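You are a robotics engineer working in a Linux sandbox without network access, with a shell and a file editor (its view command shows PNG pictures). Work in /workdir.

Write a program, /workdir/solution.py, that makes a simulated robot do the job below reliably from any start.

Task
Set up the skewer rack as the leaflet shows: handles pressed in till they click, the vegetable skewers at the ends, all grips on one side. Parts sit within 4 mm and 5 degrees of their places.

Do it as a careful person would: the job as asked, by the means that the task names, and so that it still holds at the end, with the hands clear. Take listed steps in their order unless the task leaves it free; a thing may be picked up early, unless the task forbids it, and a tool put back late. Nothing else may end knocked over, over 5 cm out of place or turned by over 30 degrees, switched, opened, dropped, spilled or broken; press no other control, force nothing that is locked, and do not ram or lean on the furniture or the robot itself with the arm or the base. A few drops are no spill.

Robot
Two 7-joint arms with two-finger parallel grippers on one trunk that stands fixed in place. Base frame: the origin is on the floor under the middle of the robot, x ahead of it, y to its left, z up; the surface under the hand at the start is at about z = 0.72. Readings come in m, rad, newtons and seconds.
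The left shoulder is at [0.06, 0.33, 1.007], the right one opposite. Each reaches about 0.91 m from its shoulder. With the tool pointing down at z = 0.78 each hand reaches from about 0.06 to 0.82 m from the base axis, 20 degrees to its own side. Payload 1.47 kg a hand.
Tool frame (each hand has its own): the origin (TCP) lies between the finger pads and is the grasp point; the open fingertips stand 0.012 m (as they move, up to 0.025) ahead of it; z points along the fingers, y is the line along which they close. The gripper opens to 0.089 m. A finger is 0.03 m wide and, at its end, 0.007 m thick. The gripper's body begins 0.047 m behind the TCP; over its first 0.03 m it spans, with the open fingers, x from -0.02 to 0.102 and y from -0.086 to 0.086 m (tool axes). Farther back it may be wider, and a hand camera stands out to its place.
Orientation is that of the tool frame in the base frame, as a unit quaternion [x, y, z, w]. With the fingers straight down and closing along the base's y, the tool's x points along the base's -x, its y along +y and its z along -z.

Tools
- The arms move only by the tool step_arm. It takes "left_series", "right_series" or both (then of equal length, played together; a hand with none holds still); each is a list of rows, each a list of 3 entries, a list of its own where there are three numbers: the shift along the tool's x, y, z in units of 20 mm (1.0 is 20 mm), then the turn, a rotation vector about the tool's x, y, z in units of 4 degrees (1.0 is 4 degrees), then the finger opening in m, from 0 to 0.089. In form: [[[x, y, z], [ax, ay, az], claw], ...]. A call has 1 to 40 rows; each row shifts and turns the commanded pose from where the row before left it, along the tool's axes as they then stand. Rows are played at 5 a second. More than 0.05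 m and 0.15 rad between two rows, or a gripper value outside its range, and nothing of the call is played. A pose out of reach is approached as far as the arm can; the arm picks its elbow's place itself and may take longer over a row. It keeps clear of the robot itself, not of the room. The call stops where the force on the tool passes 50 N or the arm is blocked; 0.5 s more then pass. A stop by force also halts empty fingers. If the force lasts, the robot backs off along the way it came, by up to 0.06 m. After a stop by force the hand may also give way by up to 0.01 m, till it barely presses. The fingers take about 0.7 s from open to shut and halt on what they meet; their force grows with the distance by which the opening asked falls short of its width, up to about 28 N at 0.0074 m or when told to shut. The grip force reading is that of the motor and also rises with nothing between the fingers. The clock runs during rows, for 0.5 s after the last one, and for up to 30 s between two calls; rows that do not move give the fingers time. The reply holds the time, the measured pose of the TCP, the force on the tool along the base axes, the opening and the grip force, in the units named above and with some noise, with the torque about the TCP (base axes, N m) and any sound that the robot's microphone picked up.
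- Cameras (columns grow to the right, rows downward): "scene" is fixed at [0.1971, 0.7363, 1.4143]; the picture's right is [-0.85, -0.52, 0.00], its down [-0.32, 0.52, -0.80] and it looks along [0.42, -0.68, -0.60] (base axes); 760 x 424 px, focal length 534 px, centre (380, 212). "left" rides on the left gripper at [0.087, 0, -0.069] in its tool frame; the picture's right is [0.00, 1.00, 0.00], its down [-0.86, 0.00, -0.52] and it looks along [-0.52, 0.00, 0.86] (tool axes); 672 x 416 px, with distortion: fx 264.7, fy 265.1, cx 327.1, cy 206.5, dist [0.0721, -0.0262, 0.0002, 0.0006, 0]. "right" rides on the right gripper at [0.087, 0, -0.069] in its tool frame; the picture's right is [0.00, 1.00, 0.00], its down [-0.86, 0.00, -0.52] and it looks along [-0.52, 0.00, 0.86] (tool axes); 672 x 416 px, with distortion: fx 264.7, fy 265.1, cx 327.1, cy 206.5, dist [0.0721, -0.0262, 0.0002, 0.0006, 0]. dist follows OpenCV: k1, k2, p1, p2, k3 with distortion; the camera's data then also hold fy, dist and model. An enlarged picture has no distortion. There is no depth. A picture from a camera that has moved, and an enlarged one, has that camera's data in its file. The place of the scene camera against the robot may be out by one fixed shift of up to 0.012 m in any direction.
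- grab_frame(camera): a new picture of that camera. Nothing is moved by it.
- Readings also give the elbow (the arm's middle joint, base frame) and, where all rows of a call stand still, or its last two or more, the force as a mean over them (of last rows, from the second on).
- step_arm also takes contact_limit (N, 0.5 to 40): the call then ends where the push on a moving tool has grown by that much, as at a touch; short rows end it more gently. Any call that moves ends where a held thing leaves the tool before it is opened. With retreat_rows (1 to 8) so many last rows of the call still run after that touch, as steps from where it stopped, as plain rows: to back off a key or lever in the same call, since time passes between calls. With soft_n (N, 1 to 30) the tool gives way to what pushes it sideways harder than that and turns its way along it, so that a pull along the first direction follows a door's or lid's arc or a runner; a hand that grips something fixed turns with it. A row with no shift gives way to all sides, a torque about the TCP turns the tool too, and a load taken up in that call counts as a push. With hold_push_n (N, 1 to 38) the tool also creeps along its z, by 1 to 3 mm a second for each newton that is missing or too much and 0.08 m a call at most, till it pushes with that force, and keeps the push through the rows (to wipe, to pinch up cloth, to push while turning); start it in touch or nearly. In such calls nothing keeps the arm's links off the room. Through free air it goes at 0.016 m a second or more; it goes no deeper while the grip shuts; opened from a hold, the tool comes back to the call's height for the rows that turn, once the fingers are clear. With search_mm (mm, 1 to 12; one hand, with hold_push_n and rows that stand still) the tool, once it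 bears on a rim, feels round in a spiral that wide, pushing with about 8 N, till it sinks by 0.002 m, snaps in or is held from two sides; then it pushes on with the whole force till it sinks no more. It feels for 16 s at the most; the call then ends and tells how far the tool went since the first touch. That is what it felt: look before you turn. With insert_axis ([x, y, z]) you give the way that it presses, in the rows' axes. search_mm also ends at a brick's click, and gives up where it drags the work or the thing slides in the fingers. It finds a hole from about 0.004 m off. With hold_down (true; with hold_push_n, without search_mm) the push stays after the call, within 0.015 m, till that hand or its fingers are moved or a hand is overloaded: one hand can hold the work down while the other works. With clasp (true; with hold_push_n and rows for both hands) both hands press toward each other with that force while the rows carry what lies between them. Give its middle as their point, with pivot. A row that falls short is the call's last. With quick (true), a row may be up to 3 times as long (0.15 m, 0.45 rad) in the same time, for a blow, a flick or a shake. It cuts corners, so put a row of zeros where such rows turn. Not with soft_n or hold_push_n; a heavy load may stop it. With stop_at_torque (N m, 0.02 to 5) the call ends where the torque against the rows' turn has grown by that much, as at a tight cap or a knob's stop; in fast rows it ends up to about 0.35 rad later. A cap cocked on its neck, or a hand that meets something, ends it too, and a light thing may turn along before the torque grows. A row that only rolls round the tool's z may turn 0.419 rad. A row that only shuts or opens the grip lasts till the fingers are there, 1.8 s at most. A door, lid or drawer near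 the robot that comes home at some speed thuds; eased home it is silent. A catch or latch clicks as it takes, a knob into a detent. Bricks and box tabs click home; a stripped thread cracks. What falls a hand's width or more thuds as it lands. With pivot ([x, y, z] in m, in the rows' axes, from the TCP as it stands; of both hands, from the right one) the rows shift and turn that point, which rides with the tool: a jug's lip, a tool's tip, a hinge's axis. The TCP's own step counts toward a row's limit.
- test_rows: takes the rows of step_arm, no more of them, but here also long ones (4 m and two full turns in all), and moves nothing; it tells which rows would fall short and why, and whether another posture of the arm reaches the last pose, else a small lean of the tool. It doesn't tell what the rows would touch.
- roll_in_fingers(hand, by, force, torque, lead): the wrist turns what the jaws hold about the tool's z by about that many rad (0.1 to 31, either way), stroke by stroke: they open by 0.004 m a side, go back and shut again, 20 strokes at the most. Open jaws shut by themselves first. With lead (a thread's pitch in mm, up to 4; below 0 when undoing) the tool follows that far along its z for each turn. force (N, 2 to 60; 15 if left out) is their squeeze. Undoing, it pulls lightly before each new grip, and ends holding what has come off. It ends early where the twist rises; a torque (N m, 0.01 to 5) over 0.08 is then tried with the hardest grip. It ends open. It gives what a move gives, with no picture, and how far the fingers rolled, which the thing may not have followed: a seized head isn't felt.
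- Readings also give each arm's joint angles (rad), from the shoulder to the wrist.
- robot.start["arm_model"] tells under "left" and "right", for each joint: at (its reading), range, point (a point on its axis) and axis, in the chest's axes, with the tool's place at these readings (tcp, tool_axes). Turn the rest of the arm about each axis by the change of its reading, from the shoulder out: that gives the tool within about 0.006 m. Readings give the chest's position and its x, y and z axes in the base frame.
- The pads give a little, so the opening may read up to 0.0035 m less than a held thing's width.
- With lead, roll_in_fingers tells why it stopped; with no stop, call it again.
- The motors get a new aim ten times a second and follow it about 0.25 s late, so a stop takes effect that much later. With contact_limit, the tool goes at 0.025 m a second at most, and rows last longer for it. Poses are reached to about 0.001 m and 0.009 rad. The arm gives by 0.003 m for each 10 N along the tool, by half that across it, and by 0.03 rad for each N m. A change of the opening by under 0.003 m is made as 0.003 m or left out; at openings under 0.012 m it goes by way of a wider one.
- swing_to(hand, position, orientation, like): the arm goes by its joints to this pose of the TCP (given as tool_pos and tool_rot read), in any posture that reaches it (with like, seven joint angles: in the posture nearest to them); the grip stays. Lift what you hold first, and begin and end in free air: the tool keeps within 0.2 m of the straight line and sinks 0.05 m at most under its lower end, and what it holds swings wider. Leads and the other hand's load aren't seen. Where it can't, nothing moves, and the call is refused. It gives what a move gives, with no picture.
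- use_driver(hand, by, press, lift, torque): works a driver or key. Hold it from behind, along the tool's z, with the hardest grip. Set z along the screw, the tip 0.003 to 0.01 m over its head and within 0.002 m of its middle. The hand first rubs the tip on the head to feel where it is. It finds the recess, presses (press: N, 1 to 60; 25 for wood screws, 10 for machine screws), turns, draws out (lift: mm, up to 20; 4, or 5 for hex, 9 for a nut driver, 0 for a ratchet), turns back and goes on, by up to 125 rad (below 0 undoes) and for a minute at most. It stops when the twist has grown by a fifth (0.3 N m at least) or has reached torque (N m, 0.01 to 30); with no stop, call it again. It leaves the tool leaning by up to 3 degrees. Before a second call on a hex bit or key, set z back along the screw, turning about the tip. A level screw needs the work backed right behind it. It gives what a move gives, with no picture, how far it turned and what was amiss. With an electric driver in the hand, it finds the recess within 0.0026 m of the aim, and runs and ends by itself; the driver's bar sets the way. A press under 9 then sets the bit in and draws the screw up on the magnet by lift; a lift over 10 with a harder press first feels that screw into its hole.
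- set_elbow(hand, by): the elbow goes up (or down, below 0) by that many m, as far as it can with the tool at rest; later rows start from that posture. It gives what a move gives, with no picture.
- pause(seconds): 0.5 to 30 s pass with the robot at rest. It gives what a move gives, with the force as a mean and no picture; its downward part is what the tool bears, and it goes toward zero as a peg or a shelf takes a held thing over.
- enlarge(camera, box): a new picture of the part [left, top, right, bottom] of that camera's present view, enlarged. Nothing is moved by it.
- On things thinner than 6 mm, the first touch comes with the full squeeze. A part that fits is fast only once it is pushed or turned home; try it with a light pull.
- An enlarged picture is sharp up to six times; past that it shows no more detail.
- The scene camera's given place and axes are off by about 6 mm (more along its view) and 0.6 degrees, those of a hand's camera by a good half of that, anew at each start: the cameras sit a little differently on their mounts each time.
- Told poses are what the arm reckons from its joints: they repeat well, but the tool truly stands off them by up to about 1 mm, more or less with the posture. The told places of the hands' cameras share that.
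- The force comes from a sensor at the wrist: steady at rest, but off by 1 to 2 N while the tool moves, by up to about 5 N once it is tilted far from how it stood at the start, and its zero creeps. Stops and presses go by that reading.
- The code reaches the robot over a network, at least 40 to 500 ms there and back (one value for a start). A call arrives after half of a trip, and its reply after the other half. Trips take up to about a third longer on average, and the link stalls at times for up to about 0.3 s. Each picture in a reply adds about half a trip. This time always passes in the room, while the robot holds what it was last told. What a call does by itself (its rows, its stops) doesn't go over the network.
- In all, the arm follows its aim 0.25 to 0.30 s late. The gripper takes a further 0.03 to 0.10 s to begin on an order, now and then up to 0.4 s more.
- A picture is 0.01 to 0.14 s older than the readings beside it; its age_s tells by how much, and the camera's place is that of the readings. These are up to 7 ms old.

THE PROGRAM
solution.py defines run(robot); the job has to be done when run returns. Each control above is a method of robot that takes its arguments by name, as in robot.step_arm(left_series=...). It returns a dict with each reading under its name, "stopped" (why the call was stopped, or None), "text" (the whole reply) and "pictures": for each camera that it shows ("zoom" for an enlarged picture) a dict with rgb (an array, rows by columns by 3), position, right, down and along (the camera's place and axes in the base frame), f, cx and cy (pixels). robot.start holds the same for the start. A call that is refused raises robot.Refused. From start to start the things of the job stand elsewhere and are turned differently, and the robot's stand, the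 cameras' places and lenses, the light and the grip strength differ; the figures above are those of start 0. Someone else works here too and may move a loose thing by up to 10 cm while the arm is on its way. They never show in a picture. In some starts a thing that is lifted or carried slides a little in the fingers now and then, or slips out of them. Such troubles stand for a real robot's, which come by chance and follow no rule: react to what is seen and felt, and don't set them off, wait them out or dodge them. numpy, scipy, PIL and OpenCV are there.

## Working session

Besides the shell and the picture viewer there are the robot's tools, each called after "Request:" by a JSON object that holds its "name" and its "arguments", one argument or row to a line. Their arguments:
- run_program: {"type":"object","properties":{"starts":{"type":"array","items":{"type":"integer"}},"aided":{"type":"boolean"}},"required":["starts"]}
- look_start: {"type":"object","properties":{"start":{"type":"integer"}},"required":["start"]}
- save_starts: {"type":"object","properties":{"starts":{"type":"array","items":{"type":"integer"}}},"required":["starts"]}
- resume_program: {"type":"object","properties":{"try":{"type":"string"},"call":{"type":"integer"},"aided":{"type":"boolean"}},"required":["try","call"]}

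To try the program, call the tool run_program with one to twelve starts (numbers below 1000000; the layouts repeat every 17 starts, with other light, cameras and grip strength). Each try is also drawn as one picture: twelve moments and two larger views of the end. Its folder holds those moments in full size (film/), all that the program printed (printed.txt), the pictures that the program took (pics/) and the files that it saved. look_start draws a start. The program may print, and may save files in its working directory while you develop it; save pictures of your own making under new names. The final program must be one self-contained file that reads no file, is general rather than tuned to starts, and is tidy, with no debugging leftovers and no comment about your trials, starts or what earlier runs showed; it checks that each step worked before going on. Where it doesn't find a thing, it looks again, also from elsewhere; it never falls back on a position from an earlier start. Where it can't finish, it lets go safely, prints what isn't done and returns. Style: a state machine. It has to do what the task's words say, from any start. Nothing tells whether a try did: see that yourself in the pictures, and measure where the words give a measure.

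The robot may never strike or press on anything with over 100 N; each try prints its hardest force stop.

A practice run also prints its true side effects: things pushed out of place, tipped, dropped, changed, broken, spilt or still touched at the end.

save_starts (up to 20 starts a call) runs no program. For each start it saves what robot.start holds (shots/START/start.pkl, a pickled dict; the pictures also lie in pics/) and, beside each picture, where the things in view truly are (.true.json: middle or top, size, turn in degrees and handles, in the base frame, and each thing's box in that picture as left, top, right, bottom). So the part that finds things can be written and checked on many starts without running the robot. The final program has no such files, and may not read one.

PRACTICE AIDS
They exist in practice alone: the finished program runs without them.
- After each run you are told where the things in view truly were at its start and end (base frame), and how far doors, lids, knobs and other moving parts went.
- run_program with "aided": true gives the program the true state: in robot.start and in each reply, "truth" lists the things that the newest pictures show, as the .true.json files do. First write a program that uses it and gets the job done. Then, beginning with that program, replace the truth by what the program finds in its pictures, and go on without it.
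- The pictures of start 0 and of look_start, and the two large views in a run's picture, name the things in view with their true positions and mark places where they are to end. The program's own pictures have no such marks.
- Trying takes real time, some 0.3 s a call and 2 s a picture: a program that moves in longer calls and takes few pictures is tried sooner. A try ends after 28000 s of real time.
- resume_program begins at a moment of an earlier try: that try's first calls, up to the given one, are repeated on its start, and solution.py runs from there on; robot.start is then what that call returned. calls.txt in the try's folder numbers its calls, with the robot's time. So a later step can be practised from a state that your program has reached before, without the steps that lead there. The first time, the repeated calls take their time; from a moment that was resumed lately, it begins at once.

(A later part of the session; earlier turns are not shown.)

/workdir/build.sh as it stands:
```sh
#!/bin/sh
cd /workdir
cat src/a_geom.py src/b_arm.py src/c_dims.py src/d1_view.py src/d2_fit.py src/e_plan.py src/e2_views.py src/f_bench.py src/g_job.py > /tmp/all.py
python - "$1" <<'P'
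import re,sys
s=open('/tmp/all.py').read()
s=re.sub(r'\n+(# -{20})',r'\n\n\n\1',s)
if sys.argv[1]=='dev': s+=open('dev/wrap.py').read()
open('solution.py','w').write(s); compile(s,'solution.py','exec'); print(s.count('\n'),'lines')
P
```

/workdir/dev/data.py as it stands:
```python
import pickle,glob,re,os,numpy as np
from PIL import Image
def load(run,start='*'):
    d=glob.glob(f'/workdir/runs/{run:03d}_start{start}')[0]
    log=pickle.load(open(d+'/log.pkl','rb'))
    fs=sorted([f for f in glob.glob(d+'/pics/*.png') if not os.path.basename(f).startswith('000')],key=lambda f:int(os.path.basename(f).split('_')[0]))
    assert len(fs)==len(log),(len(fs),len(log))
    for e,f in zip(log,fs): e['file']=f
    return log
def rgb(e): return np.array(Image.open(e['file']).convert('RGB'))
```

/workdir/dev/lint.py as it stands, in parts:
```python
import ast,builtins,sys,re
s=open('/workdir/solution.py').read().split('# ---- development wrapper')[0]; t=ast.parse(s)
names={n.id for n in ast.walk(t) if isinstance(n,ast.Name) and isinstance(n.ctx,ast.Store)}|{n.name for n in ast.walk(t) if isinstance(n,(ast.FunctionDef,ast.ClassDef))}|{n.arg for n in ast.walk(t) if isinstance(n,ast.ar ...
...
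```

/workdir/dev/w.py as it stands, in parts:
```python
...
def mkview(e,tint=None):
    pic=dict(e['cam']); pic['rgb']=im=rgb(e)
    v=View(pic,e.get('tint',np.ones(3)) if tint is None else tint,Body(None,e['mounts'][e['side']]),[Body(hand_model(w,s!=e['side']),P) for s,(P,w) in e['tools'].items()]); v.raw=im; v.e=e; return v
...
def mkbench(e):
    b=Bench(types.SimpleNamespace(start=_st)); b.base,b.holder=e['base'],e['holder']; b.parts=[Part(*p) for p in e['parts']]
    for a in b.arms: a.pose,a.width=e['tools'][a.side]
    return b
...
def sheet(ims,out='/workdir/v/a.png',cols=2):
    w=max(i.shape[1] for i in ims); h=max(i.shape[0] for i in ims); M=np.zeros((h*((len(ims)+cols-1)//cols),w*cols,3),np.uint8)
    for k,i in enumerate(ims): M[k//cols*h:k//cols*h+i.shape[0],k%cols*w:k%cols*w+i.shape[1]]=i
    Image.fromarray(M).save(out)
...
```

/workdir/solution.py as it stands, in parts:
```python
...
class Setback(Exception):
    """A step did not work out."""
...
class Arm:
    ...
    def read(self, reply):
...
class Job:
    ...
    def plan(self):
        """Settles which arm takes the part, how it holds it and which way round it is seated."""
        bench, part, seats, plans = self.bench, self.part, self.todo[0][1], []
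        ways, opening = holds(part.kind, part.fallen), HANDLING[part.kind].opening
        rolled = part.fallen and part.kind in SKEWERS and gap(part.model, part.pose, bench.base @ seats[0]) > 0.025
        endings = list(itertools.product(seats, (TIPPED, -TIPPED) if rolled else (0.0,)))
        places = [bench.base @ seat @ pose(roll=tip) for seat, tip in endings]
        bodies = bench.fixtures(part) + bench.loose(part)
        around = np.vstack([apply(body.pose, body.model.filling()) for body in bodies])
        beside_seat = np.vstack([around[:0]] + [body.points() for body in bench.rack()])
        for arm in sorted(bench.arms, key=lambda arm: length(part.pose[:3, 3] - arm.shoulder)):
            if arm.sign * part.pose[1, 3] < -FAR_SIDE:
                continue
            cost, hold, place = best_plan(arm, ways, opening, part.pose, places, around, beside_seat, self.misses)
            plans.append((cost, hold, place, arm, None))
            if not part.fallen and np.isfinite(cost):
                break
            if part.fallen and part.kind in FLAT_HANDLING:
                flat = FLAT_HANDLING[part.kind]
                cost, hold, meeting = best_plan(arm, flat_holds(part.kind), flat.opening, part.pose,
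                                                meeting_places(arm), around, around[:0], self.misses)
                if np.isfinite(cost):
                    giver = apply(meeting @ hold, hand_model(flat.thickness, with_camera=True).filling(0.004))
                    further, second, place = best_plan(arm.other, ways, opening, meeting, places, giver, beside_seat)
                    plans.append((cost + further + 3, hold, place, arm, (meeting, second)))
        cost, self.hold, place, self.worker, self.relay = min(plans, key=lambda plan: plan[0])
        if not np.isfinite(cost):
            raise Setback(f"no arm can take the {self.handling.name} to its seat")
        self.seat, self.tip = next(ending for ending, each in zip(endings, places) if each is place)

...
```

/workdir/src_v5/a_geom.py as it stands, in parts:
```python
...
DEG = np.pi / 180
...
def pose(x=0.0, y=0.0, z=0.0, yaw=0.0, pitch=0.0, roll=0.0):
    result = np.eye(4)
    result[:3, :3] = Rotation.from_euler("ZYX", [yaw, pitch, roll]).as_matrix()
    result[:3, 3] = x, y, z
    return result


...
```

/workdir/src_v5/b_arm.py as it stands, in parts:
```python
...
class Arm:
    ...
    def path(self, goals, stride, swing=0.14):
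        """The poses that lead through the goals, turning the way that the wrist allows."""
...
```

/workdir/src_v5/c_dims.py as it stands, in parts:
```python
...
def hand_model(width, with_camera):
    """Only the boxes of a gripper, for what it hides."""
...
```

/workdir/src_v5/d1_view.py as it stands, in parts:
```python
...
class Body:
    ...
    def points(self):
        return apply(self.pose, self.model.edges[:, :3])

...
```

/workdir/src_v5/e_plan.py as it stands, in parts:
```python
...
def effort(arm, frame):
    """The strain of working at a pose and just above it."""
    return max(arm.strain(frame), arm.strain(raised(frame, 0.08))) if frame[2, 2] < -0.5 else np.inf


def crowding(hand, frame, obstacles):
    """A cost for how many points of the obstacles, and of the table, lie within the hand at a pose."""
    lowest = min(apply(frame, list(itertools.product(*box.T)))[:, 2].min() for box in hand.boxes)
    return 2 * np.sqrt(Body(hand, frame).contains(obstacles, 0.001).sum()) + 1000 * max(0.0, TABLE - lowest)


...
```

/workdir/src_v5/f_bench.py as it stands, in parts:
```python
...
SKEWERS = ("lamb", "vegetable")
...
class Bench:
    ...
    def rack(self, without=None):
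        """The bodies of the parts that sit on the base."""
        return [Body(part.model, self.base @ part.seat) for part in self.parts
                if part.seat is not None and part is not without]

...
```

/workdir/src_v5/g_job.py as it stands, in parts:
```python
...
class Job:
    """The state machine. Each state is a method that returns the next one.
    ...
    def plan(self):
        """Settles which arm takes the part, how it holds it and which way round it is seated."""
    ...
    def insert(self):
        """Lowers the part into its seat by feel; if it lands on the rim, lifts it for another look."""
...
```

```bash
cd /workdir; cat dev/inj_drop.py; cat > dev/t1.py <<'E'
import sys; sys.path.insert(0,'/workdir/dev')
from w import *
for s in (67,69,71,74,75,76,78,79,80):
    L=load(24,s); seen=set(); out=[]
    for e in L:
        if e.get('tag')=='approach' and e['kind'] in SKEWERS:
            n=sum(p[3] is not None for p in e['parts'])
            if n in seen: continue
            seen.add(n); b=mkbench(e); j=Job.__new__(Job); j.bench=b; j.misses=[]; j.relay=None
            j.steps=[(e['kind'],[e['seat']])]; j.part=[p for p in b.parts if p.kind==e['kind'] and p.seat is None and np.allclose(p.pose,e['part'])][0]; j.part.fallen=True
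            TIPPED=float(sys.argv[1])*DEG
            try:
                j.plan(); T=b.base@j.seat@pose(roll=j.tip)@j.hold
                hand=hand_model(0.028,True); cr=crowding(hand,T,np.vstack([x.points() for x in b.rack()]))
                out.append('%s%+.0f/%.0f/c%.0f/e%.1f'%(j.worker.side[0],j.tip/DEG,np.degrees(np.arccos(-T[2,2])),cr,effort(j.worker,T)))
            except Setback: out.append('NONE')
    print(s,*out,flush=True)
E
python dev/t1.py 28; python dev/t1.py 45
```

```text
# ---- drop injection
import random as _rnd
_DROPS=__DROPS__
def _inject(job,tap):
    rng=_rnd.Random(int(tap.start['left_tool_pos'][0]*1e4+tap.start['right_tool_pos'][1]*1e4)+__SEED__)
    carry0=Job.carry; done=[]
    def carry(self):
        part=self.part
        if part.kind not in _DROPS or part in done or sum(p.kind==part.kind for p in done)>=_DROPS[part.kind]: return carry0(self)
        done.append(part); self.now='carry'; w=self.worker
        self.post_watcher()
        rows=w.rows(w.route(self.aim())[:-1],0.03); n=len(rows); u=rng.uniform(*__RANGE__)
        if u<0.85:
            k=max(1,int(n*u/0.85)); rows=rows[:k+2]
            for r in rows[k:]: r[2]=self.handling.thickness+0.012
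            w.opening=self.handling.thickness+0.012; w.play(rows)
        else:
            w.play(rows); w.go(self.aim(self.handling.mouth+HOVER)); w.grip(self.handling.thickness+0.012)
        tap.pause(seconds=1.0)
        raise Setback('INJECTED u %.2f'%u)
    Job.carry=carry
    if __STOP__:
        choose0=Job.choose
        def choose(self):
            return self.finish if self.todo and self.todo[0][0]==__STOP__ else choose0(self)
        Job.choose=choose
67 r-28/24/c0/e0.0 r+28/24/c0/e0.0 r+28/24/c0/e0.0 r+28/24/c0/e0.0 r-28/24/c0/e0.1 r+28/24/c0/e0.0
69 r+28/20/c0/e0.2 r+28/24/c0/e0.0 r+28/24/c0/e0.0 r+28/24/c0/e0.0 r-28/20/c0/e0.2 r+28/24/c0/e0.0
71 r-28/28/c0/e0.0 r-28/28/c0/e0.0 r-28/28/c0/e0.0 r-28/28/c0/e0.1 r-28/24/c0/e0.0 r-28/28/c0/e0.1
74 r-28/28/c0/e0.1 r-28/28/c0/e0.1 r-28/28/c0/e0.0 r-28/28/c0/e0.0 r-28/24/c0/e0.0 r-28/28/c0/e0.0
75 r-28/24/c0/e0.1 r-28/24/c0/e0.0 r-28/24/c0/e0.1 r+28/24/c0/e0.0 r-28/24/c0/e0.0 r+28/24/c0/e0.0
76 r-28/24/c0/e0.1 r-28/24/c0/e0.3 r-28/20/c0/e0.2 r-28/20/c0/e0.3 r-28/24/c0/e0.0 r+28/24/c0/e0.1
78 r+28/24/c0/e0.1 r+28/24/c0/e0.0 r+28/24/c0/e0.0 r+28/24/c0/e0.0 r-28/24/c0/e0.2 r+28/24/c0/e0.0
79 r-28/28/c0/e0.0 r-28/28/c0/e0.1 r-28/28/c0/e0.0 r-28/28/c0/e0.0 r-28/24/c0/e0.0 r-28/28/c0/e0.0
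80 r-28/24/c0/e0.1 r-28/24/c0/e0.2 r-28/24/c0/e0.3 r+28/24/c0/e0.0 r-28/24/c0/e0.1 r+28/24/c0/e0.0
67 r-28/24/c0/e0.0 r+28/24/c0/e0.0 r+28/24/c0/e0.0 r+28/24/c0/e0.0 r-28/24/c0/e0.1 r+28/24/c0/e0.0
69 r+28/20/c0/e0.2 r+28/24/c0/e0.0 r+28/24/c0/e0.0 r+28/24/c0/e0.0 r-28/20/c0/e0.2 r+28/24/c0/e0.0
71 r-28/28/c0/e0.0 r-28/28/c0/e0.0 r-28/28/c0/e0.0 r-28/28/c0/e0.1 r-28/24/c0/e0.0 r-28/28/c0/e0.1
74 r-28/28/c0/e0.1 r-28/28/c0/e0.1 r-28/28/c0/e0.0 r-28/28/c0/e0.0 r-28/24/c0/e0.0 r-28/28/c0/e0.0
75 r-28/24/c0/e0.1 r-28/24/c0/e0.0 r-28/24/c0/e0.1 r+28/24/c0/e0.0 r-28/24/c0/e0.0 r+28/24/c0/e0.0
76 r-28/24/c0/e0.1 r-28/24/c0/e0.3 r-28/20/c0/e0.2 r-28/20/c0/e0.3 r-28/24/c0/e0.0 r+28/24/c0/e0.1
78 r+28/24/c0/e0.1 r+28/24/c0/e0.0 r+28/24/c0/e0.0 r+28/24/c0/e0.0 r-28/24/c0/e0.2 r+28/24/c0/e0.0
79 r-28/28/c0/e0.0 r-28/28/c0/e0.1 r-28/28/c0/e0.0 r-28/28/c0/e0.0 r-28/24/c0/e0.0 r-28/28/c0/e0.0
80 r-28/24/c0/e0.1 r-28/24/c0/e0.2 r-28/24/c0/e0.3 r+28/24/c0/e0.0 r-28/24/c0/e0.1 r+28/24/c0/e0.0
```

```bash
cd /workdir; sed -i 's/            TIPPED=float/            import w; w.TIPPED=float/' dev/t1.py; python dev/t1.py 45; grep -h -A14 "^seek" runs/026_start59/out.txt | head -60
```

```text
67 r-45/38/c0/e0.5 r-45/38/c0/e0.5 r-45/38/c0/e0.5 r-45/38/c0/e0.4 r-45/29/c0/e0.4 r-45/42/c0/e0.6
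69 NONE r+45/29/c0/e0.5 r+45/29/c0/e0.0 r+45/29/c0/e0.0 NONE r+45/29/c0/e0.0
71 r-45/42/c0/e0.1 r-45/41/c0/e0.3 r-45/41/c0/e0.2 r-45/45/c0/e0.2 r-45/29/c0/e0.1 r-45/45/c0/e0.0
74 r-45/42/c0/e0.1 r-45/42/c0/e0.1 r-45/42/c0/e0.1 r-45/46/c0/e0.1 r-45/29/c0/e0.1 r-45/41/c0/e0.3
75 r-45/38/c0/e0.5 r-45/38/c0/e0.6 r-45/38/c0/e0.6 r-45/38/c0/e0.6 r-45/29/c0/e0.2 r-45/38/c0/e0.6
76 r-45/29/c0/e0.6 r-45/29/c0/e1.0 NONE NONE r-45/29/c0/e0.3 r+45/29/c0/e0.8
78 l-45/37/c0/e1.1 r+45/29/c0/e0.1 r+45/29/c0/e0.0 r+45/29/c0/e0.0 r-45/29/c0/e1.0 r+45/29/c0/e0.0
79 r-45/42/c0/e0.2 r-45/42/c0/e0.3 r-45/42/c0/e0.4 r-45/42/c0/e0.4 r-45/29/c0/e0.0 r-45/42/c0/e0.4
80 l-45/41/c0/e1.1 NONE NONE r+45/29/c0/e0.5 r-45/29/c0/e0.5 r+45/29/c0/e0.0
seek t=400 call 220 lamb
    #66 likeliest 0.67 err [-0.7 -0.7 -0.4] yaw -3.3 tilt 23.6/162 cpu 79
    #69 likeliest 0.67 err [-0.8 -0.4  0.3] yaw -3.0 tilt 23.3/162 cpu 126
  reach t=465 call 233 
     right relay False hold [ 3.5 -4.3 20.3] [-0.1  0.2 -1. ] tilt 18
  grasp t=508 call 236 
     width 0.0111
    #72 track base [0.64] err [-1.  -1.4  0.2] yaw 0.4 tilt 0.1/0
    #73 measure 0.64 moved [ 0.7 -0.1  0.5 -0.   0.9 -0.2] err [-0.4 -0.3  0. ] yaw -0.5 tilt 27.9/161 | base err [-0.4  0.6  0. ] yaw 0.3 t
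  insert t=534 call 250 
     height 0.7 push [-0.1  0.   1.3] -> let_go
    #75 measure 0.74 moved [ 0.7 -1.8  1.   0.6 -0.4  0.2] err [ 0.6 -1.2  1.6] yaw -0.4 tilt 0.7/180 | base err [-0.4  0.6  0. ] yaw 0.3 t
approach t=546 call 260 lamb
    #77 track lamb [0.74] err [ 0.   1.2 -0.1] yaw 0.4 tilt 0.1/0
    #78 track lamb [0.73] err [-0.5  0.9 -0.1] yaw 0.2 tilt 0.1/0
--
seek t=635 call 296 lamb
    #90 likeliest 0.64 err [-2.6 -0.4  1.1] yaw -26.9 tilt 35.4/57 cpu 187
    #93 likeliest 0.61 err [-0.1 -0.9  1.6] yaw -27.0 tilt 42.6/57 cpu 236
  reach t=702 call 310 
     left relay False hold [ 3.5 -4.3 20.3] [-0.1  0.2 -1. ] tilt 31
  grasp t=746 call 313 
     width 0.0107
    #96 track base [0.56, 0.57, 0.57, 0.33] err [-0.2  1.1 -0.6] yaw 0.4 tilt 0.0/0
    #97 measure 0.52 moved [-1.3 -0.  -0.7 -0.5  0.6  0. ] err [-0.  -0.6 -0.7] yaw 0.0 tilt 28.5/63 | base err [-0.   0.7  0. ] yaw 0.3 t
    #99 measure 0.50 moved [-0.3 -0.  -0.6 -0.1 -2.  -0.1] err [-0.6 -0.3 -1.7] yaw -5.6 tilt 28.2/64 | base err [-0.   0.7  0. ] yaw 0.3 t
    #101 measure 0.46 moved [-0.4 -0.  -0.2 -0.3 -3.2 -0.6] err [-0.5 -0.5 -1.9] yaw -8.4 tilt 28.4/63 | base err [-0.   0.7  0. ] yaw 0.3 t
    #103 measure 0.48 moved [-1.4 -0.1  0.4 -0.7 -6.2 -1. ] err [-0.  -0.  -1.9] yaw -15.8 tilt 29.8/62 | base err [-0.   0.7  0. ] yaw 0.3 t
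align: the lamb skewer does not come to rest over its seat
recover t=789 call 342 
survey t=793 call 343 
```

```bash
cd /workdir; ./build.sh dev; python - <<'E'
s=open('/workdir/solution.py').read()
a='''(TIPPED, -TIPPED) if rolled else (0.0,)'''
assert a in s
s=s.replace(a,'''(TIPPED, -TIPPED) if part.kind in SKEWERS else (0.0,)''')
s+='''

def _inject(job,tap):
    plan0=Job.plan
    def plan(self):
        if self.part.kind not in SKEWERS: return plan0(self)
        want=[62,57,52,47,45,60][6-len(self.todo)]
        for a in range(want,20,-4):
            globals()['TIPPED']=a*DEG
            try:
                plan0(self); print('     TIP',round(self.tip/DEG)); return
            except Setback: pass
        raise Setback('no plan')
    Job.plan=plan
'''
open('/workdir/solution.py','w').write(s)
E
```

```text
1935 lines
```

Request:
{"name": "run_program", "arguments": {
  "starts": [71,74,79,67],
  "aided": true
}}

```text
start 71: the program ran to its end; ended at 972 s after 486 calls; force stops 0; side effects: none; picture: runs/028_start71/film.png
truly, at the start (base frame, m): skewer rack base middle [0.588, 0.036, 0.731], turned 157.0 degrees; drip pan middle [0.697, 0.304, 0.733], turned -92.0 degrees; notched rail middle [0.527, 0.315, 0.756], turned -101.0 degrees; notched rail middle [0.581, 0.304, 0.756], turned -101.0 degrees; vegetable skewer middle [0.685, -0.248, 0.737], turned -91.0 degrees; lamb skewer middle [0.686, -0.207, 0.737], turned -93.0 degrees; lamb skewer middle [0.683, -0.289, 0.737], turned -91.0 degrees; lamb skewer middle [0.679, -0.412, 0.737], turned -92.0 degrees; lamb skewer middle [0.682, -0.33, 0.737], turned -91.0 degrees; vegetable skewer middle [0.681, -0.371, 0.737], turned -92.0 degrees; rack handle middle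 [0.482, 0.385, 0.765], turned -11.0 degrees; rack handle middle [0.459, 0.267, 0.765], turned -11.0 degrees; skewer platter middle [0.686, -0.309, 0.725], turned -92.0 degrees; rail holder middle [0.525, 0.315, 0.73], turned -101.0 degrees; skewer rack leaflet middle [0.932, 0.145, 0.838], turned -90.0 degrees; press spindle middle [0.66, 0.52, 0.772], turned -90.0 degrees
truly, at the end (base frame, m): skewer rack base middle [0.588, 0.036, 0.731], turned 157.0 degrees; drip pan middle [0.589, 0.037, 0.741], turned 156.0 degrees; notched rail middle [0.617, 0.102, 0.758], turned 157.0 degrees; notched rail middle [0.561, -0.028, 0.758], turned 157.0 degrees; vegetable skewer middle [0.668, -0.335, 0.737], turned -86.0 degrees; lamb skewer middle [0.63, 0.002, 0.778], turned -24.0 degrees; lamb skewer middle [0.598, 0.016, 0.778], turned -24.0 degrees; lamb skewer middle [0.536, 0.042, 0.778], turned -24.0 degrees; lamb skewer middle [0.567, 0.029, 0.778], turned -24.0 degrees; vegetable skewer middle [0.685, -0.368, 0.737], turned -97.0 degrees; rack handle middle [0.471, 0.086, 0.767], turned -23.0 degrees; rack handle middle [0.706, -0.015, 0.767], turned -23.0 degrees; rail holder middle [0.527, 0.315, 0.73], turned -101.0 degrees; press lid middle [0.55, 0.51, 0.737], turned -90.0 degrees; press spindle middle [0.66, 0.52, 0.772], turned -90.0 degrees; skewer platter middle [0.686, -0.309, 0.725], turned -92.0 degrees

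start 74: the program ran to its end; ended at 2044 s after 981 calls; force stops 0; side effects: sk skewer2 broken; picture: runs/028_start74/film.png
truly, at the start (base frame, m): skewer rack base middle [0.663, 0.044, 0.731], turned 162.0 degrees; drip pan middle [0.757, 0.35, 0.733], turned -119.0 degrees; notched rail middle [0.496, 0.32, 0.756], turned -54.0 degrees; notched rail middle [0.541, 0.352, 0.756], turned -54.0 degrees; vegetable skewer middle [0.66, -0.189, 0.737], turned -91.0 degrees; lamb skewer middle [0.662, -0.148, 0.737], turned -93.0 degrees; lamb skewer middle [0.658, -0.23, 0.737], turned -92.0 degrees; lamb skewer middle [0.653, -0.353, 0.737], turned -93.0 degrees; lamb skewer middle [0.657, -0.271, 0.737], turned -91.0 degrees; vegetable skewer middle [0.655, -0.312, 0.737], turned -92.0 degrees; rack handle middle [0.414, 0.335, 0.765], turned 36.0 degrees; rack handle middle [0.484, 0.238, 0.765], turned 36.0 degrees; rail holder middle [0.495, 0.319, 0.73], turned -54.0 degrees; skewer platter middle [0.661, -0.251, 0.725], turned -92.0 degrees
truly, at the end (base frame, m): skewer rack base middle [0.629, 0.054, 0.731], turned 163.0 degrees; drip pan middle [0.629, 0.054, 0.741], turned 163.0 degrees; notched rail middle [0.608, -0.012, 0.758], turned -17.0 degrees; notched rail middle [0.65, 0.123, 0.758], turned -17.0 degrees; vegetable skewer middle [0.707, 0.021, 0.778], turned -17.0 degrees; lamb skewer middle [0.674, 0.03, 0.778], turned 163.0 degrees; lamb skewer middle [0.643, 0.044, 0.778], turned -17.0 degrees; lamb skewer middle [0.577, 0.059, 0.778], turned -17.0 degrees; lamb skewer middle [0.604, 0.039, 0.782], turned -15.0 degrees; vegetable skewer middle [0.543, 0.058, 0.783], turned -107.0 degrees; rack handle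 middle [0.506, 0.091, 0.767], turned -17.0 degrees; rack handle middle [0.751, 0.016, 0.767], turned -17.0 degrees; rail holder middle [0.495, 0.319, 0.73], turned -55.0 degrees; skewer platter middle [0.661, -0.251, 0.725], turned -92.0 degrees; press lid middle [0.6, 0.56, 0.737], turned -90.0 degrees; press spindle middle [0.71, 0.57, 0.772], turned -90.0 degrees

start 79: the program ran to its end; ended at 1501 s after 584 calls; force stops 0; side effects: none; picture: runs/028_start79/film.png
truly, at the start (base frame, m): skewer rack base middle [0.704, 0.076, 0.731], turned 170.0 degrees; drip pan middle [0.799, 0.349, 0.733], turned -54.0 degrees; notched rail middle [0.533, 0.346, 0.756], turned -108.0 degrees; notched rail middle [0.585, 0.329, 0.756], turned -108.0 degrees; vegetable skewer middle [0.658, -0.158, 0.737], turned -102.0 degrees; lamb skewer middle [0.667, -0.118, 0.737], turned -104.0 degrees; lamb skewer middle [0.649, -0.198, 0.737], turned -102.0 degrees; lamb skewer middle [0.622, -0.318, 0.737], turned -103.0 degrees; lamb skewer middle [0.64, -0.238, 0.737], turned -102.0 degrees; vegetable skewer middle [0.631, -0.278, 0.737], turned -103.0 degrees; rack handle middle [0.496, 0.421, 0.765], turned -18.0 degrees; rack handle middle [0.459, 0.307, 0.765], turned -18.0 degrees; rail holder middle [0.531, 0.346, 0.73], turned -108.0 degrees; skewer platter middle [0.647, -0.218, 0.725], turned -103.0 degrees
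truly, at the end (base frame, m): skewer rack base middle [0.667, 0.084, 0.731], turned 170.0 degrees; drip pan middle [0.667, 0.083, 0.741], turned -9.0 degrees; notched rail middle [0.68, 0.154, 0.758], turned 170.0 degrees; notched rail middle [0.655, 0.014, 0.758], turned 170.0 degrees; vegetable skewer middle [0.749, 0.057, 0.778], turned -10.0 degrees; lamb skewer middle [0.715, 0.063, 0.778], turned 170.0 degrees; lamb skewer middle [0.677, 0.069, 0.784], turned -100.0 degrees; lamb skewer middle [0.615, 0.08, 0.778], turned -10.0 degrees; lamb skewer middle [0.648, 0.075, 0.778], turned -10.0 degrees; vegetable skewer middle [0.581, 0.084, 0.778], turned -10.0 degrees; rack handle middle [0.541, 0.105, 0.767], turned -10.0 degrees; rack handle middle [0.793, 0.063, 0.767], turned 171.0 degrees; rail holder middle [0.531, 0.346, 0.73], turned -108.0 degrees; skewer platter middle [0.647, -0.218, 0.725], turned -103.0 degrees; press lid middle [0.65, 0.56, 0.737], turned -90.0 degrees; press spindle middle [0.76, 0.57, 0.772], turned -90.0 degrees

start 67: the program ran to its end; ended at 2988 s after 909 calls; force stops 0; side effects: none; picture: runs/028_start67/film.png
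truly, at the start (base frame, m): skewer rack base middle [0.591, 0.023, 0.731], turned 168.0 degrees; drip pan middle [0.782, 0.296, 0.733], turned -77.0 degrees; notched rail middle [0.585, 0.318, 0.756], turned -105.0 degrees; notched rail middle [0.638, 0.304, 0.756], turned -105.0 degrees; vegetable skewer middle [0.659, -0.224, 0.737], turned -64.0 degrees; lamb skewer middle [0.642, -0.186, 0.737], turned -66.0 degrees; lamb skewer middle [0.677, -0.261, 0.737], turned -64.0 degrees; lamb skewer middle [0.729, -0.372, 0.737], turned -65.0 degrees; lamb skewer middle [0.694, -0.298, 0.737], turned -64.0 degrees; vegetable skewer middle [0.712, -0.335, 0.737], turned -65.0 degrees; rack handle middle [0.545, 0.391, 0.765], turned -15.0 degrees; rack handle middle [0.513, 0.276, 0.765], turned -15.0 degrees; rail holder middle [0.583, 0.319, 0.73], turned -105.0 degrees; skewer platter middle [0.688, -0.278, 0.725], turned -65.0 degrees
truly, at the end (base frame, m): skewer rack base middle [0.591, 0.023, 0.731], turned 168.0 degrees; drip pan middle [0.591, 0.024, 0.741], turned 168.0 degrees; notched rail middle [0.605, 0.093, 0.758], turned 168.0 degrees; notched rail middle [0.577, -0.045, 0.758], turned 168.0 degrees; vegetable skewer middle [0.672, -0.005, 0.778], turned -11.0 degrees; lamb skewer middle [0.639, 0.003, 0.778], turned -11.0 degrees; lamb skewer middle [0.606, 0.01, 0.778], turned 169.0 degrees; lamb skewer middle [0.538, 0.022, 0.778], turned -11.0 degrees; lamb skewer middle [0.572, 0.015, 0.778], turned 169.0 degrees; vegetable skewer middle [0.506, 0.031, 0.778], turned -12.0 degrees; rack handle middle [0.465, 0.049, 0.767], turned -12.0 degrees; rack handle middle [0.716, -0.004, 0.767], turned -12.0 degrees; rail holder middle [0.582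, 0.319, 0.73], turned -106.0 degrees; skewer platter middle [0.688, -0.278, 0.725], turned -65.0 degrees; press lid middle [0.6, 0.51, 0.737], turned -90.0 degrees; press spindle middle [0.71, 0.52, 0.772], turned -90.0 degrees
```

```bash
cd /workdir; cp solution.py dev/exp_028.py; cp dev/final_027.py solution.py; for s in 71 74 79 67; do echo "== $s"; awk '/TIP/{p=1} p' runs/028_start$s/out.txt | grep -E "TIP|measure|insert|height|^[a-z_]+:|STOPPED|heard|DROP|JUDGE|give_up" | sed -E 's/moved \[[^]]*\]//; s/\| base.*//' | cut -c1-110 | uniq | head -48; done
```

```text
== 71
     TIP -54
    #66 measure 0.54  err [-0.6 -2.9 -0.6] yaw 0.3 tilt 54.2/54 
  insert t=389 call 225 
     height 3.0 push [0.3 0.1 1.1] -> let_go
    #68 measure 0.67  err [-2.  -3.1  0.4] yaw -0.0 tilt 2.5/0 
     TIP -57
    #73 measure 0.59  err [-1.7 -2.5  0.1] yaw -0.2 tilt 57.0/57 
  insert t=427 call 249 
     height 3.1 push [-2.3 -1.1  8. ] -> let_go
    #75 measure 0.58  err [-2.2 -2.7  0.9] yaw 0.1 tilt 8.1/58 
     TIP -52
    #80 measure 0.60  err [-0.8 -2.2  1.7] yaw 1.0 tilt 51.9/52 
    #82 measure 0.58  err [-0.8 -2.4  2. ] yaw -0.3 tilt 51.8/52 
  insert t=471 call 280 
     height 3.1 push [-2.2 -1.5  8.8] -> let_go
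    #84 measure 0.55  err [-2.  -2.7  0.2] yaw 0.1 tilt 9.2/52 
     TIP -47
    #89 measure 0.60  err [-0.3 -1.6  1.5] yaw 0.6 tilt 47.1/50 
  insert t=516 call 309 
     height 3.1 push [-2.1 -1.2  8.9] -> let_go
    #91 measure 0.62  err [-3.6 -3.9 -1.6] yaw -0.0 tilt 0.5/0 
     TIP -45
grasp: the fingers met something above the vegetable skewer
     TIP -45
grasp: the fingers met something above the vegetable skewer
     TIP -45
grasp: the fingers met something above the vegetable skewer
     TIP -45
grasp: the fingers met something above the vegetable skewer
     TIP -45
grasp: the fingers met something above the vegetable skewer
     TIP -45
grasp: the fingers met something above the vegetable skewer
     TIP -45
grasp: the fingers met something above the vegetable skewer
     TIP -45
grasp: the fingers met something above the vegetable skewer
     TIP -45
grasp: the fingers met something above the vegetable skewer
give_up t=952 call 477 
JUDGE BAD p1.4 r1.7/0/4 r1.1/0/2 h0.6 h1.1 l-1.4 l-0.9 l-1.4 l-2.0 v-327.4/-63/0 v-427.1/-63/0
== 74
     TIP -54
    #69 measure 0.52  err [ 0.1 -1.1 -0.5] yaw -0.1 tilt 53.8/54 
  insert t=432 call 235 
     height 1.5 push [0.2 0.2 1.2] -> let_go
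    #71 measure 0.68  err [ 0.5 -1.3  1.4] yaw -0.7 tilt 3.4/0 
     TIP -53
    #76 measure 0.53  err [ 0.3 -0.3 -0.8] yaw 0.0 tilt 52.4/52 
  insert t=474 call 259 
     height 1.3 push [-0.1 -0.1  1.3] -> let_go
    #78 measure 0.64  err [ 0.7 -1.   0.7] yaw -0.6 tilt 5.4/0 
     TIP -52
    #83 measure 0.57  err [ 1.  -0.3 -1.6] yaw -0.2 tilt 51.6/52 
  insert t=523 call 283 
     height 1.5 push [0.3 0.2 1. ] -> let_go
    #85 measure 0.64  err [ 1.  -1.5 -0.5] yaw -0.9 tilt 2.7/0 
     TIP -47
    #91 measure 0.59  err [ 0.7 -0.3 -1.1] yaw 0.1 tilt 46.8/47 
  insert t=573 call 312 
     height 0.7 push [0.3 0.1 1.4] -> let_go
    #93 measure 0.67  err [ 0.7 -1.6 -1.9] yaw -1.0 tilt 2.2/0 
     TIP -45
    #99 measure 0.56  err [ 0.5 -0.5 -2. ] yaw -2.1 tilt 44.6/44 
    #101 measure 0.58  err [-0.5  0.3 -2.8] yaw -0.7 tilt 44.8/45 
  insert t=621 call 342 
     height 0.3 push [ 0.4 -0.1  1. ] -> let_go
    #103 measure 0.67  err [ 0.1 -1.6 -1.2] yaw 0.2 tilt 0.4/0 
     TIP 60
    #108 measure 0.59  err [ 0.7  0.1 -1. ] yaw 4.5 tilt 59.8/60 
    #110 measure 0.58  err [ 1.3 -0.7  0.1] yaw 0.6 tilt 59.9/60 
  insert t=671 call 371 
     height 1.2 push [-0.1  0.5  0.8] -> let_go
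    #112 measure 0.60  err [-0.1 -1.1  0. ] yaw -0.7 tilt 1.9/0 
survey: the lamb skewer is not in its seat
     TIP -60
    #129 measure 0.56  err [ 1.3  0.1 -0.4] yaw -0.6 tilt 59.7/60 
  insert t=909 call 428 
     height 1.5 push [-0.1 -0.3  3.6] -> let_go
    #131 measure 0.56  err [-0.2 -1.9 -4. ] yaw -0.9 tilt 3.7/47 
survey: the lamb skewer is not in its seat
survey: the vegetable skewer is not in its seat
survey: the base is not where it was
survey: the vegetable skewer is not in its seat
     TIP -57
    #168 measure 0.59  err [ 0.2 -0.4  1.5] yaw -3.1 tilt 57.1/57 
    #170 measure 0.55  err [ 0.7 -0.9  0.1] yaw -0.2 tilt 57.8/58 
    #172 measure 0.56  err [ 0.7 -0.2 -1.2] yaw 0.2 tilt 57.5/57 
    #174 measure 0.55  err [ 0.7 -0.9 -0.4] yaw 0.2 tilt 57.4/57 
align: the lamb skewer does not come to rest over its seat
== 79
     TIP -54
    #65 measure 0.58  err [-0.6  0.5  0.1] yaw -0.2 tilt 53.7/54 
  insert t=441 call 222 
     height 1.4 push [0.1 0.3 0.2] -> let_go
    #67 measure 0.64  err [ 0.4 -0.5 -0.8] yaw 0.3 tilt 2.4/0 
     TIP -53
    #72 measure 0.56  err [ 0.1  0.7 -0.8] yaw 0.1 tilt 53.2/53 
  insert t=488 call 249 
     height 1.4 push [ 0.1 -0.2  1.4] -> let_go
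    #74 measure 0.59  err [-0.1  0.6 -0.7] yaw 0.5 tilt 3.0/0 
     TIP -52
    #79 measure 0.53  err [0.1 0.4 0.1] yaw 0.7 tilt 52.1/52 
  insert t=531 call 273 
     height 2.6 push [0.6 0.  0.4] -> let_go
    #81 measure 0.57  err [ 0.6  0.3 -1.1] yaw 0.5 tilt 7.5/0 
     TIP -47
    #86 measure 0.60  err [ 0.8 -0.9  1.6] yaw -1.2 tilt 47.3/48 
  insert t=582 call 300 
     height 2.3 push [-0.4 -0.3  0.8] -> let_go
    #88 measure 0.69  err [1.4 0.5 1.8] yaw 0.5 tilt 4.6/0 
     TIP -45
    #94 measure 0.60  err [ 0.3  0.4 -1.7] yaw -0.5 tilt 44.7/45 
  insert t=636 call 328 
     height 0.8 push [ 1.2 -0.6  2.2] -> let_go
    #96 measure 0.64  err [ 0.4 -0.6 -1.1] yaw -0.2 tilt 6.7/0 
     TIP -52
    #101 measure 0.60  err [-0.1  0.6 -0.9] yaw -0.3 tilt 51.9/52 
  insert t=685 call 355 
     height 1.1 push [ 1.7 -0.9  2. ] -> let_go
    #103 measure 0.65  err [1.5 1.7 1.6] yaw 0.6 tilt 3.5/0 
survey: the lamb skewer is not in its seat
survey: the vegetable skewer is not in its seat
survey: the views of the base do not agree
     TIP -45
    #128 measure 0.49  err [0.4 0.6 3.2] yaw 3.0 tilt 44.9/112 
    #130 measure 0.53  err [1.  1.6 2.1] yaw 2.8 tilt 45.1/113 
  insert t=1005 call 439 
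     height 3.0 push [-1.  -0.1  0.2] -> let_go
    #132 measure 0.56  err [ 0.8  0.5 -1.4] yaw 88.6 tilt 12.6/90 
     TIP -56
    #141 measure 0.53  err [ 0.9 -1.   2.4] yaw -1.6 tilt 55.9/33 
    #143 measure 0.54  err [ 0.4 -0.9  2.1] yaw -0.7 tilt 56.7/33 
  insert t=1158 call 483 
     height 2.8 push [-0.1 -0.4  6.1] -> let_go
    #145 measure 0.67  err [ 0.5 -0.8 -1.4] yaw -0.1 tilt 2.8/0 
survey: the lamb skewer is not in its seat
survey: the vegetable skewer is not in its seat
survey: the views of the base do not agree
== 67
     TIP -46
    #62 measure 0.50  err [ 0.4 -1.  -1.6] yaw -0.1 tilt 45.8/45 
  insert t=402 call 210 
     height 1.7 push [ 0.1 -0.2  1.4] -> let_go
    #64 measure 0.69  err [ 1.2 -1.7  0.1] yaw -0.6 tilt 2.6/0 
     TIP -45
    #69 measure 0.41  err [ 2.2 -1.7  6.3] yaw -10.9 tilt 45.0/62 
    #71 measure 0.52  err [ 0.9 -0.9  0.8] yaw -5.9 tilt 44.6/61 
    #73 measure 0.50  err [ 1.3 -0.8 -1.7] yaw -2.5 tilt 45.4/62 
    #75 measure 0.54  err [ 0.8 -1.  -2.4] yaw -0.6 tilt 44.7/61 
  insert t=457 call 248 
     height 0.7 push [-0.4  0.1  1.2] -> let_go
    #77 measure 0.67  err [ 1.9 -2.1 -0.1] yaw -0.4 tilt 1.2/1 
     TIP 52
    #82 measure 0.52  err [ 2.1 -0.1 -0.6] yaw 0.1 tilt 51.5/52 
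  insert t=503 call 272 
     height 1.7 push [-0.2  0.1  1.4] -> let_go
    #84 measure 0.59  err [ 2.8 -0.9 -1.3] yaw -0.2 tilt 1.0/0 
     TIP 47
    #90 measure 0.63  err [ 1.9 -0.4 -0.1] yaw 0.6 tilt 46.5/47 
  insert t=554 call 298 
     height 1.5 push [-0.8  0.3  1. ] -> let_go
    #92 measure 0.62  err [ 1.8 -1.  -0.6] yaw 0.3 tilt 1.8/0 
     TIP -45
    #98 measure 0.58  err [ 1.  -0.7 -1. ] yaw 0.1 tilt 45.0/45 
  insert t=605 call 325 
     height 1.5 push [-0.3 -0.1  0.8] -> let_go
    #100 measure 0.65  err [ 0.3 -2.2 -1.6] yaw -0.1 tilt 10.1/0 
     TIP 60
    #105 measure 0.56  err [ 2.2  0.2 -0.1] yaw -0.4 tilt 59.6/60 
  insert t=652 call 349 
     height 1.8 push [-1.3  0.3  5.3] -> let_go
    #107 measure 0.61  err [ 2.  -0.4  0.3] yaw 0.2 tilt 2.2/0 
survey: the lamb skewer is not in its seat
     TIP 45
    #156 measure 0.52  err [ 1.5  0.1 -0.5] yaw 0.2 tilt 44.9/135 
  insert t=1288 call 484 
     height 1.7 push [ 0.2 -0.3  1.4] -> let_go
    #158 measure 0.61  err [ 1.  -1.4  0.1] yaw -0.5 tilt 0.5/178 
     TIP 60
    #167 measure 0.53  err [ 1.1  0.5 -0.6] yaw 6.9 tilt 59.8/59 
    #169 measure 0.55  err [ 1.1  0.6 -0.5] yaw 1.0 tilt 60.0/59 
  insert t=1438 call 525 
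     height 1.8 push [-0.1  0.1  1.1] -> let_go
    #171 measure 0.61  err [ 1.   0.6 -0.5] yaw -0.2 tilt 1.1/0 
survey: the lamb skewer is not in its seat
     TIP -56
grasp: the fingers met something above the lamb skewer
```

```bash
cd /workdir; awk '/TIP -47/{p=1} p' runs/028_start71/out.txt | sed -n 1,60p | cut -c1-170; cat > /tmp/a.py <<'E'
import sys; sys.path.insert(0,'/workdir/dev')
from w import *
L=load(28,71); idx=[i for i,e in enumerate(L) if e.get('tag')=='approach' and e['kind']=='vegetable']
print(idx)
for i in idx[:8]: print(i,[(t['centre'],t['yaw']) for t in L[i]['truth'] if 'veget' in t['name']])
sheet([mkview(L[i]).raw for i in (idx[0],idx[1],idx[2],idx[3],idx[4],idx[-1])])
E
python /tmp/a.py
```

```text
     TIP -47
    #86 track lamb [0.68] err [ 1.5 -2.7 -0.2] yaw -0.6 tilt 0.1/0
    #87 track lamb [0.71] err [ 0.8 -2.9 -0. ] yaw -0.7 tilt 0.2/0
     right hold pitch/roll [0. 4.] err [ 1.2 -2.7  0. ] yaw -0.6 tilt 0.0/0
  grasp t=492 call 296 
     width 0.0112
    #88 track base [0.52, 0.52, 0.38, 0.2] err [-2.   0.6  0.6] yaw -0.4 tilt 0.1/0
    #89 measure 0.60 moved [-1.4  0.   0.5 -0.1 -0.6  0.9] err [-0.3 -1.6  1.5] yaw 0.6 tilt 47.1/50 | base err [-2.1  2.9  0. ] yaw -0.6 
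  insert t=516 call 309 
     height 3.1 push [-2.1 -1.2  8.9] -> let_go
    #91 measure 0.62 moved [-2.6 -1.9 -1.4  0.5  0.2 -0.5] err [-3.6 -3.9 -1.6] yaw -0.0 tilt 0.5/0 | base err [-2.1  2.9  0. ] yaw -0.6 
    #93 search vegetable [0.71, 0.71, 0.44, 0.43, 0.56] ['err [-1.  -5.8 -0. ] yaw -0.2 tilt 0.0/0', 'err [ 0.  -4.9 -0.4] yaw -0.1 tilt 0.1/0']
approach t=532 call 321 vegetable
     TIP -45
    #94 track vegetable [0.73] err [-0.3 -2.4 -0.4] yaw 0.2 tilt 0.0/0
    #95 track vegetable [0.01, 0.72, 0.48, 0.43] err [ 7.2 23.7 -0.2] yaw -2.4 tilt 0.0/0
approach t=540 call 325 vegetable
     TIP -45
    #96 track vegetable [0.03, 0.74, 0.7, 0.44] err [ 0.4 -4.1 -0.1] yaw -0.9 tilt 0.0/0
approach t=542 call 327 vegetable
     TIP -45
    #97 track vegetable [0.72] err [-0.2 -3.2 -0.2] yaw -0.5 tilt 0.0/0
    #98 track vegetable [0.73] err [-0.3 -2.4 -0.4] yaw -0.3 tilt 0.0/0
     right hold pitch/roll [ 0. 16.] err [ 0.  -2.6 -0. ] yaw -0.3 tilt 0.0/0
  grasp t=546 call 331 
grasp: the fingers met something above the vegetable skewer
recover t=549 call 333 
survey t=553 call 336 
    #99 search base [0.52, 0.52, 0.38, 0.1] ['err [ 0.  -0.   0.4] yaw 0.1 tilt 0.3/0']
    #100 track base [0.59, 0.55, 0.37, 0.25] err [-2.5  1.3  4.5] yaw -0.8 tilt 0.3/0
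    #101 track base [0.58, 0.55, 0.42, 0.43] err [-4.   0.6  3.3] yaw -0.7 tilt 0.2/0
    #102 track base [0.53, 0.54, 0.43, 0.55] err [-3.1  2.1  3.1] yaw -0.4 tilt 0.2/0
    surveyed err [-2.2  2.6  0. ] yaw -0.6 tilt 0.0/0 slips [0.1, 0.6, 0.5] sup 0.63
    sits lamb True [0.67] [-0.9 -1.2  2.7 -5.3 -0.4 -0.2] err [-2.7 -3.   3.1] yaw 0.2 tilt 5.3/0
    sits lamb True [0.7] [-0.5 -0.9  1.7  7.1 -0.4 -0.2] err [-1.8 -2.6  2.8] yaw 0.2 tilt 7.1/0
    sits lamb True [0.68] [-0.7 -1.1  2.1 -0.2 -0.3 -0.3] err [-2.4 -3.6  2.5] yaw 0.1 tilt 0.3/0
    sits lamb True [0.74] [-0.7 -0.4  1.4  1.8 -0.5 -0.3] err [-1.5 -2.1  2.2] yaw 0.1 tilt 1.9/0
approach t=593 call 345 vegetable
     TIP -45
    #103 track vegetable [0.71] err [-0.5 -3.8 -0.1] yaw -0.5 tilt 0.0/0
    #104 track vegetable [0.73] err [-0.1 -3.  -0.6] yaw -0.4 tilt 0.1/0
     right hold pitch/roll [ 0. 16.] err [ 0.1 -3.3 -0. ] yaw -0.4 tilt 0.0/0
  grasp t=601 call 349 
grasp: the fingers met something above the vegetable skewer
recover t=605 call 351 
survey t=609 call 354 
    #105 search base [0.5, 0.53, 0.41, 0.02] ['err [-0.8 -0.2 -0.2] yaw -0.1 tilt 0.2/0']
    #106 track base [0.53, 0.53, 0.41, 0.53] err [-2.   1.3  4. ] yaw -0.8 tilt 0.2/0
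    #107 track base [0.56, 0.54, 0.43, 0.45] err [-3.8  0.9  3.1] yaw -0.7 tilt 0.2/0
    #108 track base [0.55, 0.55, 0.43, 0.57] err [-3.   2.4  3.1] yaw -0.4 tilt 0.2/0
    surveyed err [-3.1  3.   0. ] yaw -0.6 tilt 0.0/0 slips [0.9, 0.2, 0.8] sup 0.65
    sits lamb True [0.62] [-0.5 -0.4  1.4  3.8 -0.4 -0.2] err [-2.7 -2.5  2.3] yaw 0.2 tilt 3.8/0
    sits lamb True [0.69] [-0.4  0.4  0.4 -0.  -0.3 -0.1] err [-2.  -2.4  0.9] yaw 0.2 tilt 0.3/0
    sits lamb True [0.67] [-0.5  0.   0.5 -2.3 -0.3 -0.2] err [-2.7 -3.2  0.9] yaw 0.2 tilt 2.3/0
    sits lamb True [0.72] [-0.6  1.   0.1  2.8 -0.3 -0.3] err [-1.7 -1.6  0.7] yaw 0.1 tilt 2.8/0
approach t=642 call 363 vegetable
     TIP -45
    #109 track vegetable [0.72] err [ 0.3 -3.6 -0.2] yaw -0.6 tilt 0.0/0
    #110 track vegetable [0.73] err [-0.  -3.  -0.5] yaw -0.5 tilt 0.1/0
     right hold pitch/roll [ 0. 16.] err [ 0.5 -3.3 -0. ] yaw -0.5 tilt 0.0/0
[94, 95, 96, 97, 98, 103, 104, 109, 110, 115, 116, 121, 122, 127, 128, 133, 134, 139, 140, 145, 146]
94 [([0.685, -0.248, 0.737], -91.0), ([0.681, -0.371, 0.737], -92.0)]
95 [([0.668, -0.336, 0.737], -84.0), ([0.681, -0.371, 0.737], -92.0)]
96 [([0.668, -0.337, 0.737], -84.0), ([0.681, -0.371, 0.737], -92.0)]
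97 [([0.668, -0.337, 0.737], -84.0), ([0.681, -0.371, 0.737], -92.0)]
98 [([0.668, -0.337, 0.737], -84.0), ([0.681, -0.371, 0.737], -92.0)]
103 [([0.668, -0.337, 0.737], -84.0), ([0.681, -0.371, 0.737], -92.0)]
104 [([0.668, -0.337, 0.737], -84.0), ([0.681, -0.371, 0.737], -92.0)]
109 [([0.668, -0.337, 0.737], -84.0), ([0.681, -0.37, 0.737], -92.0)]
```

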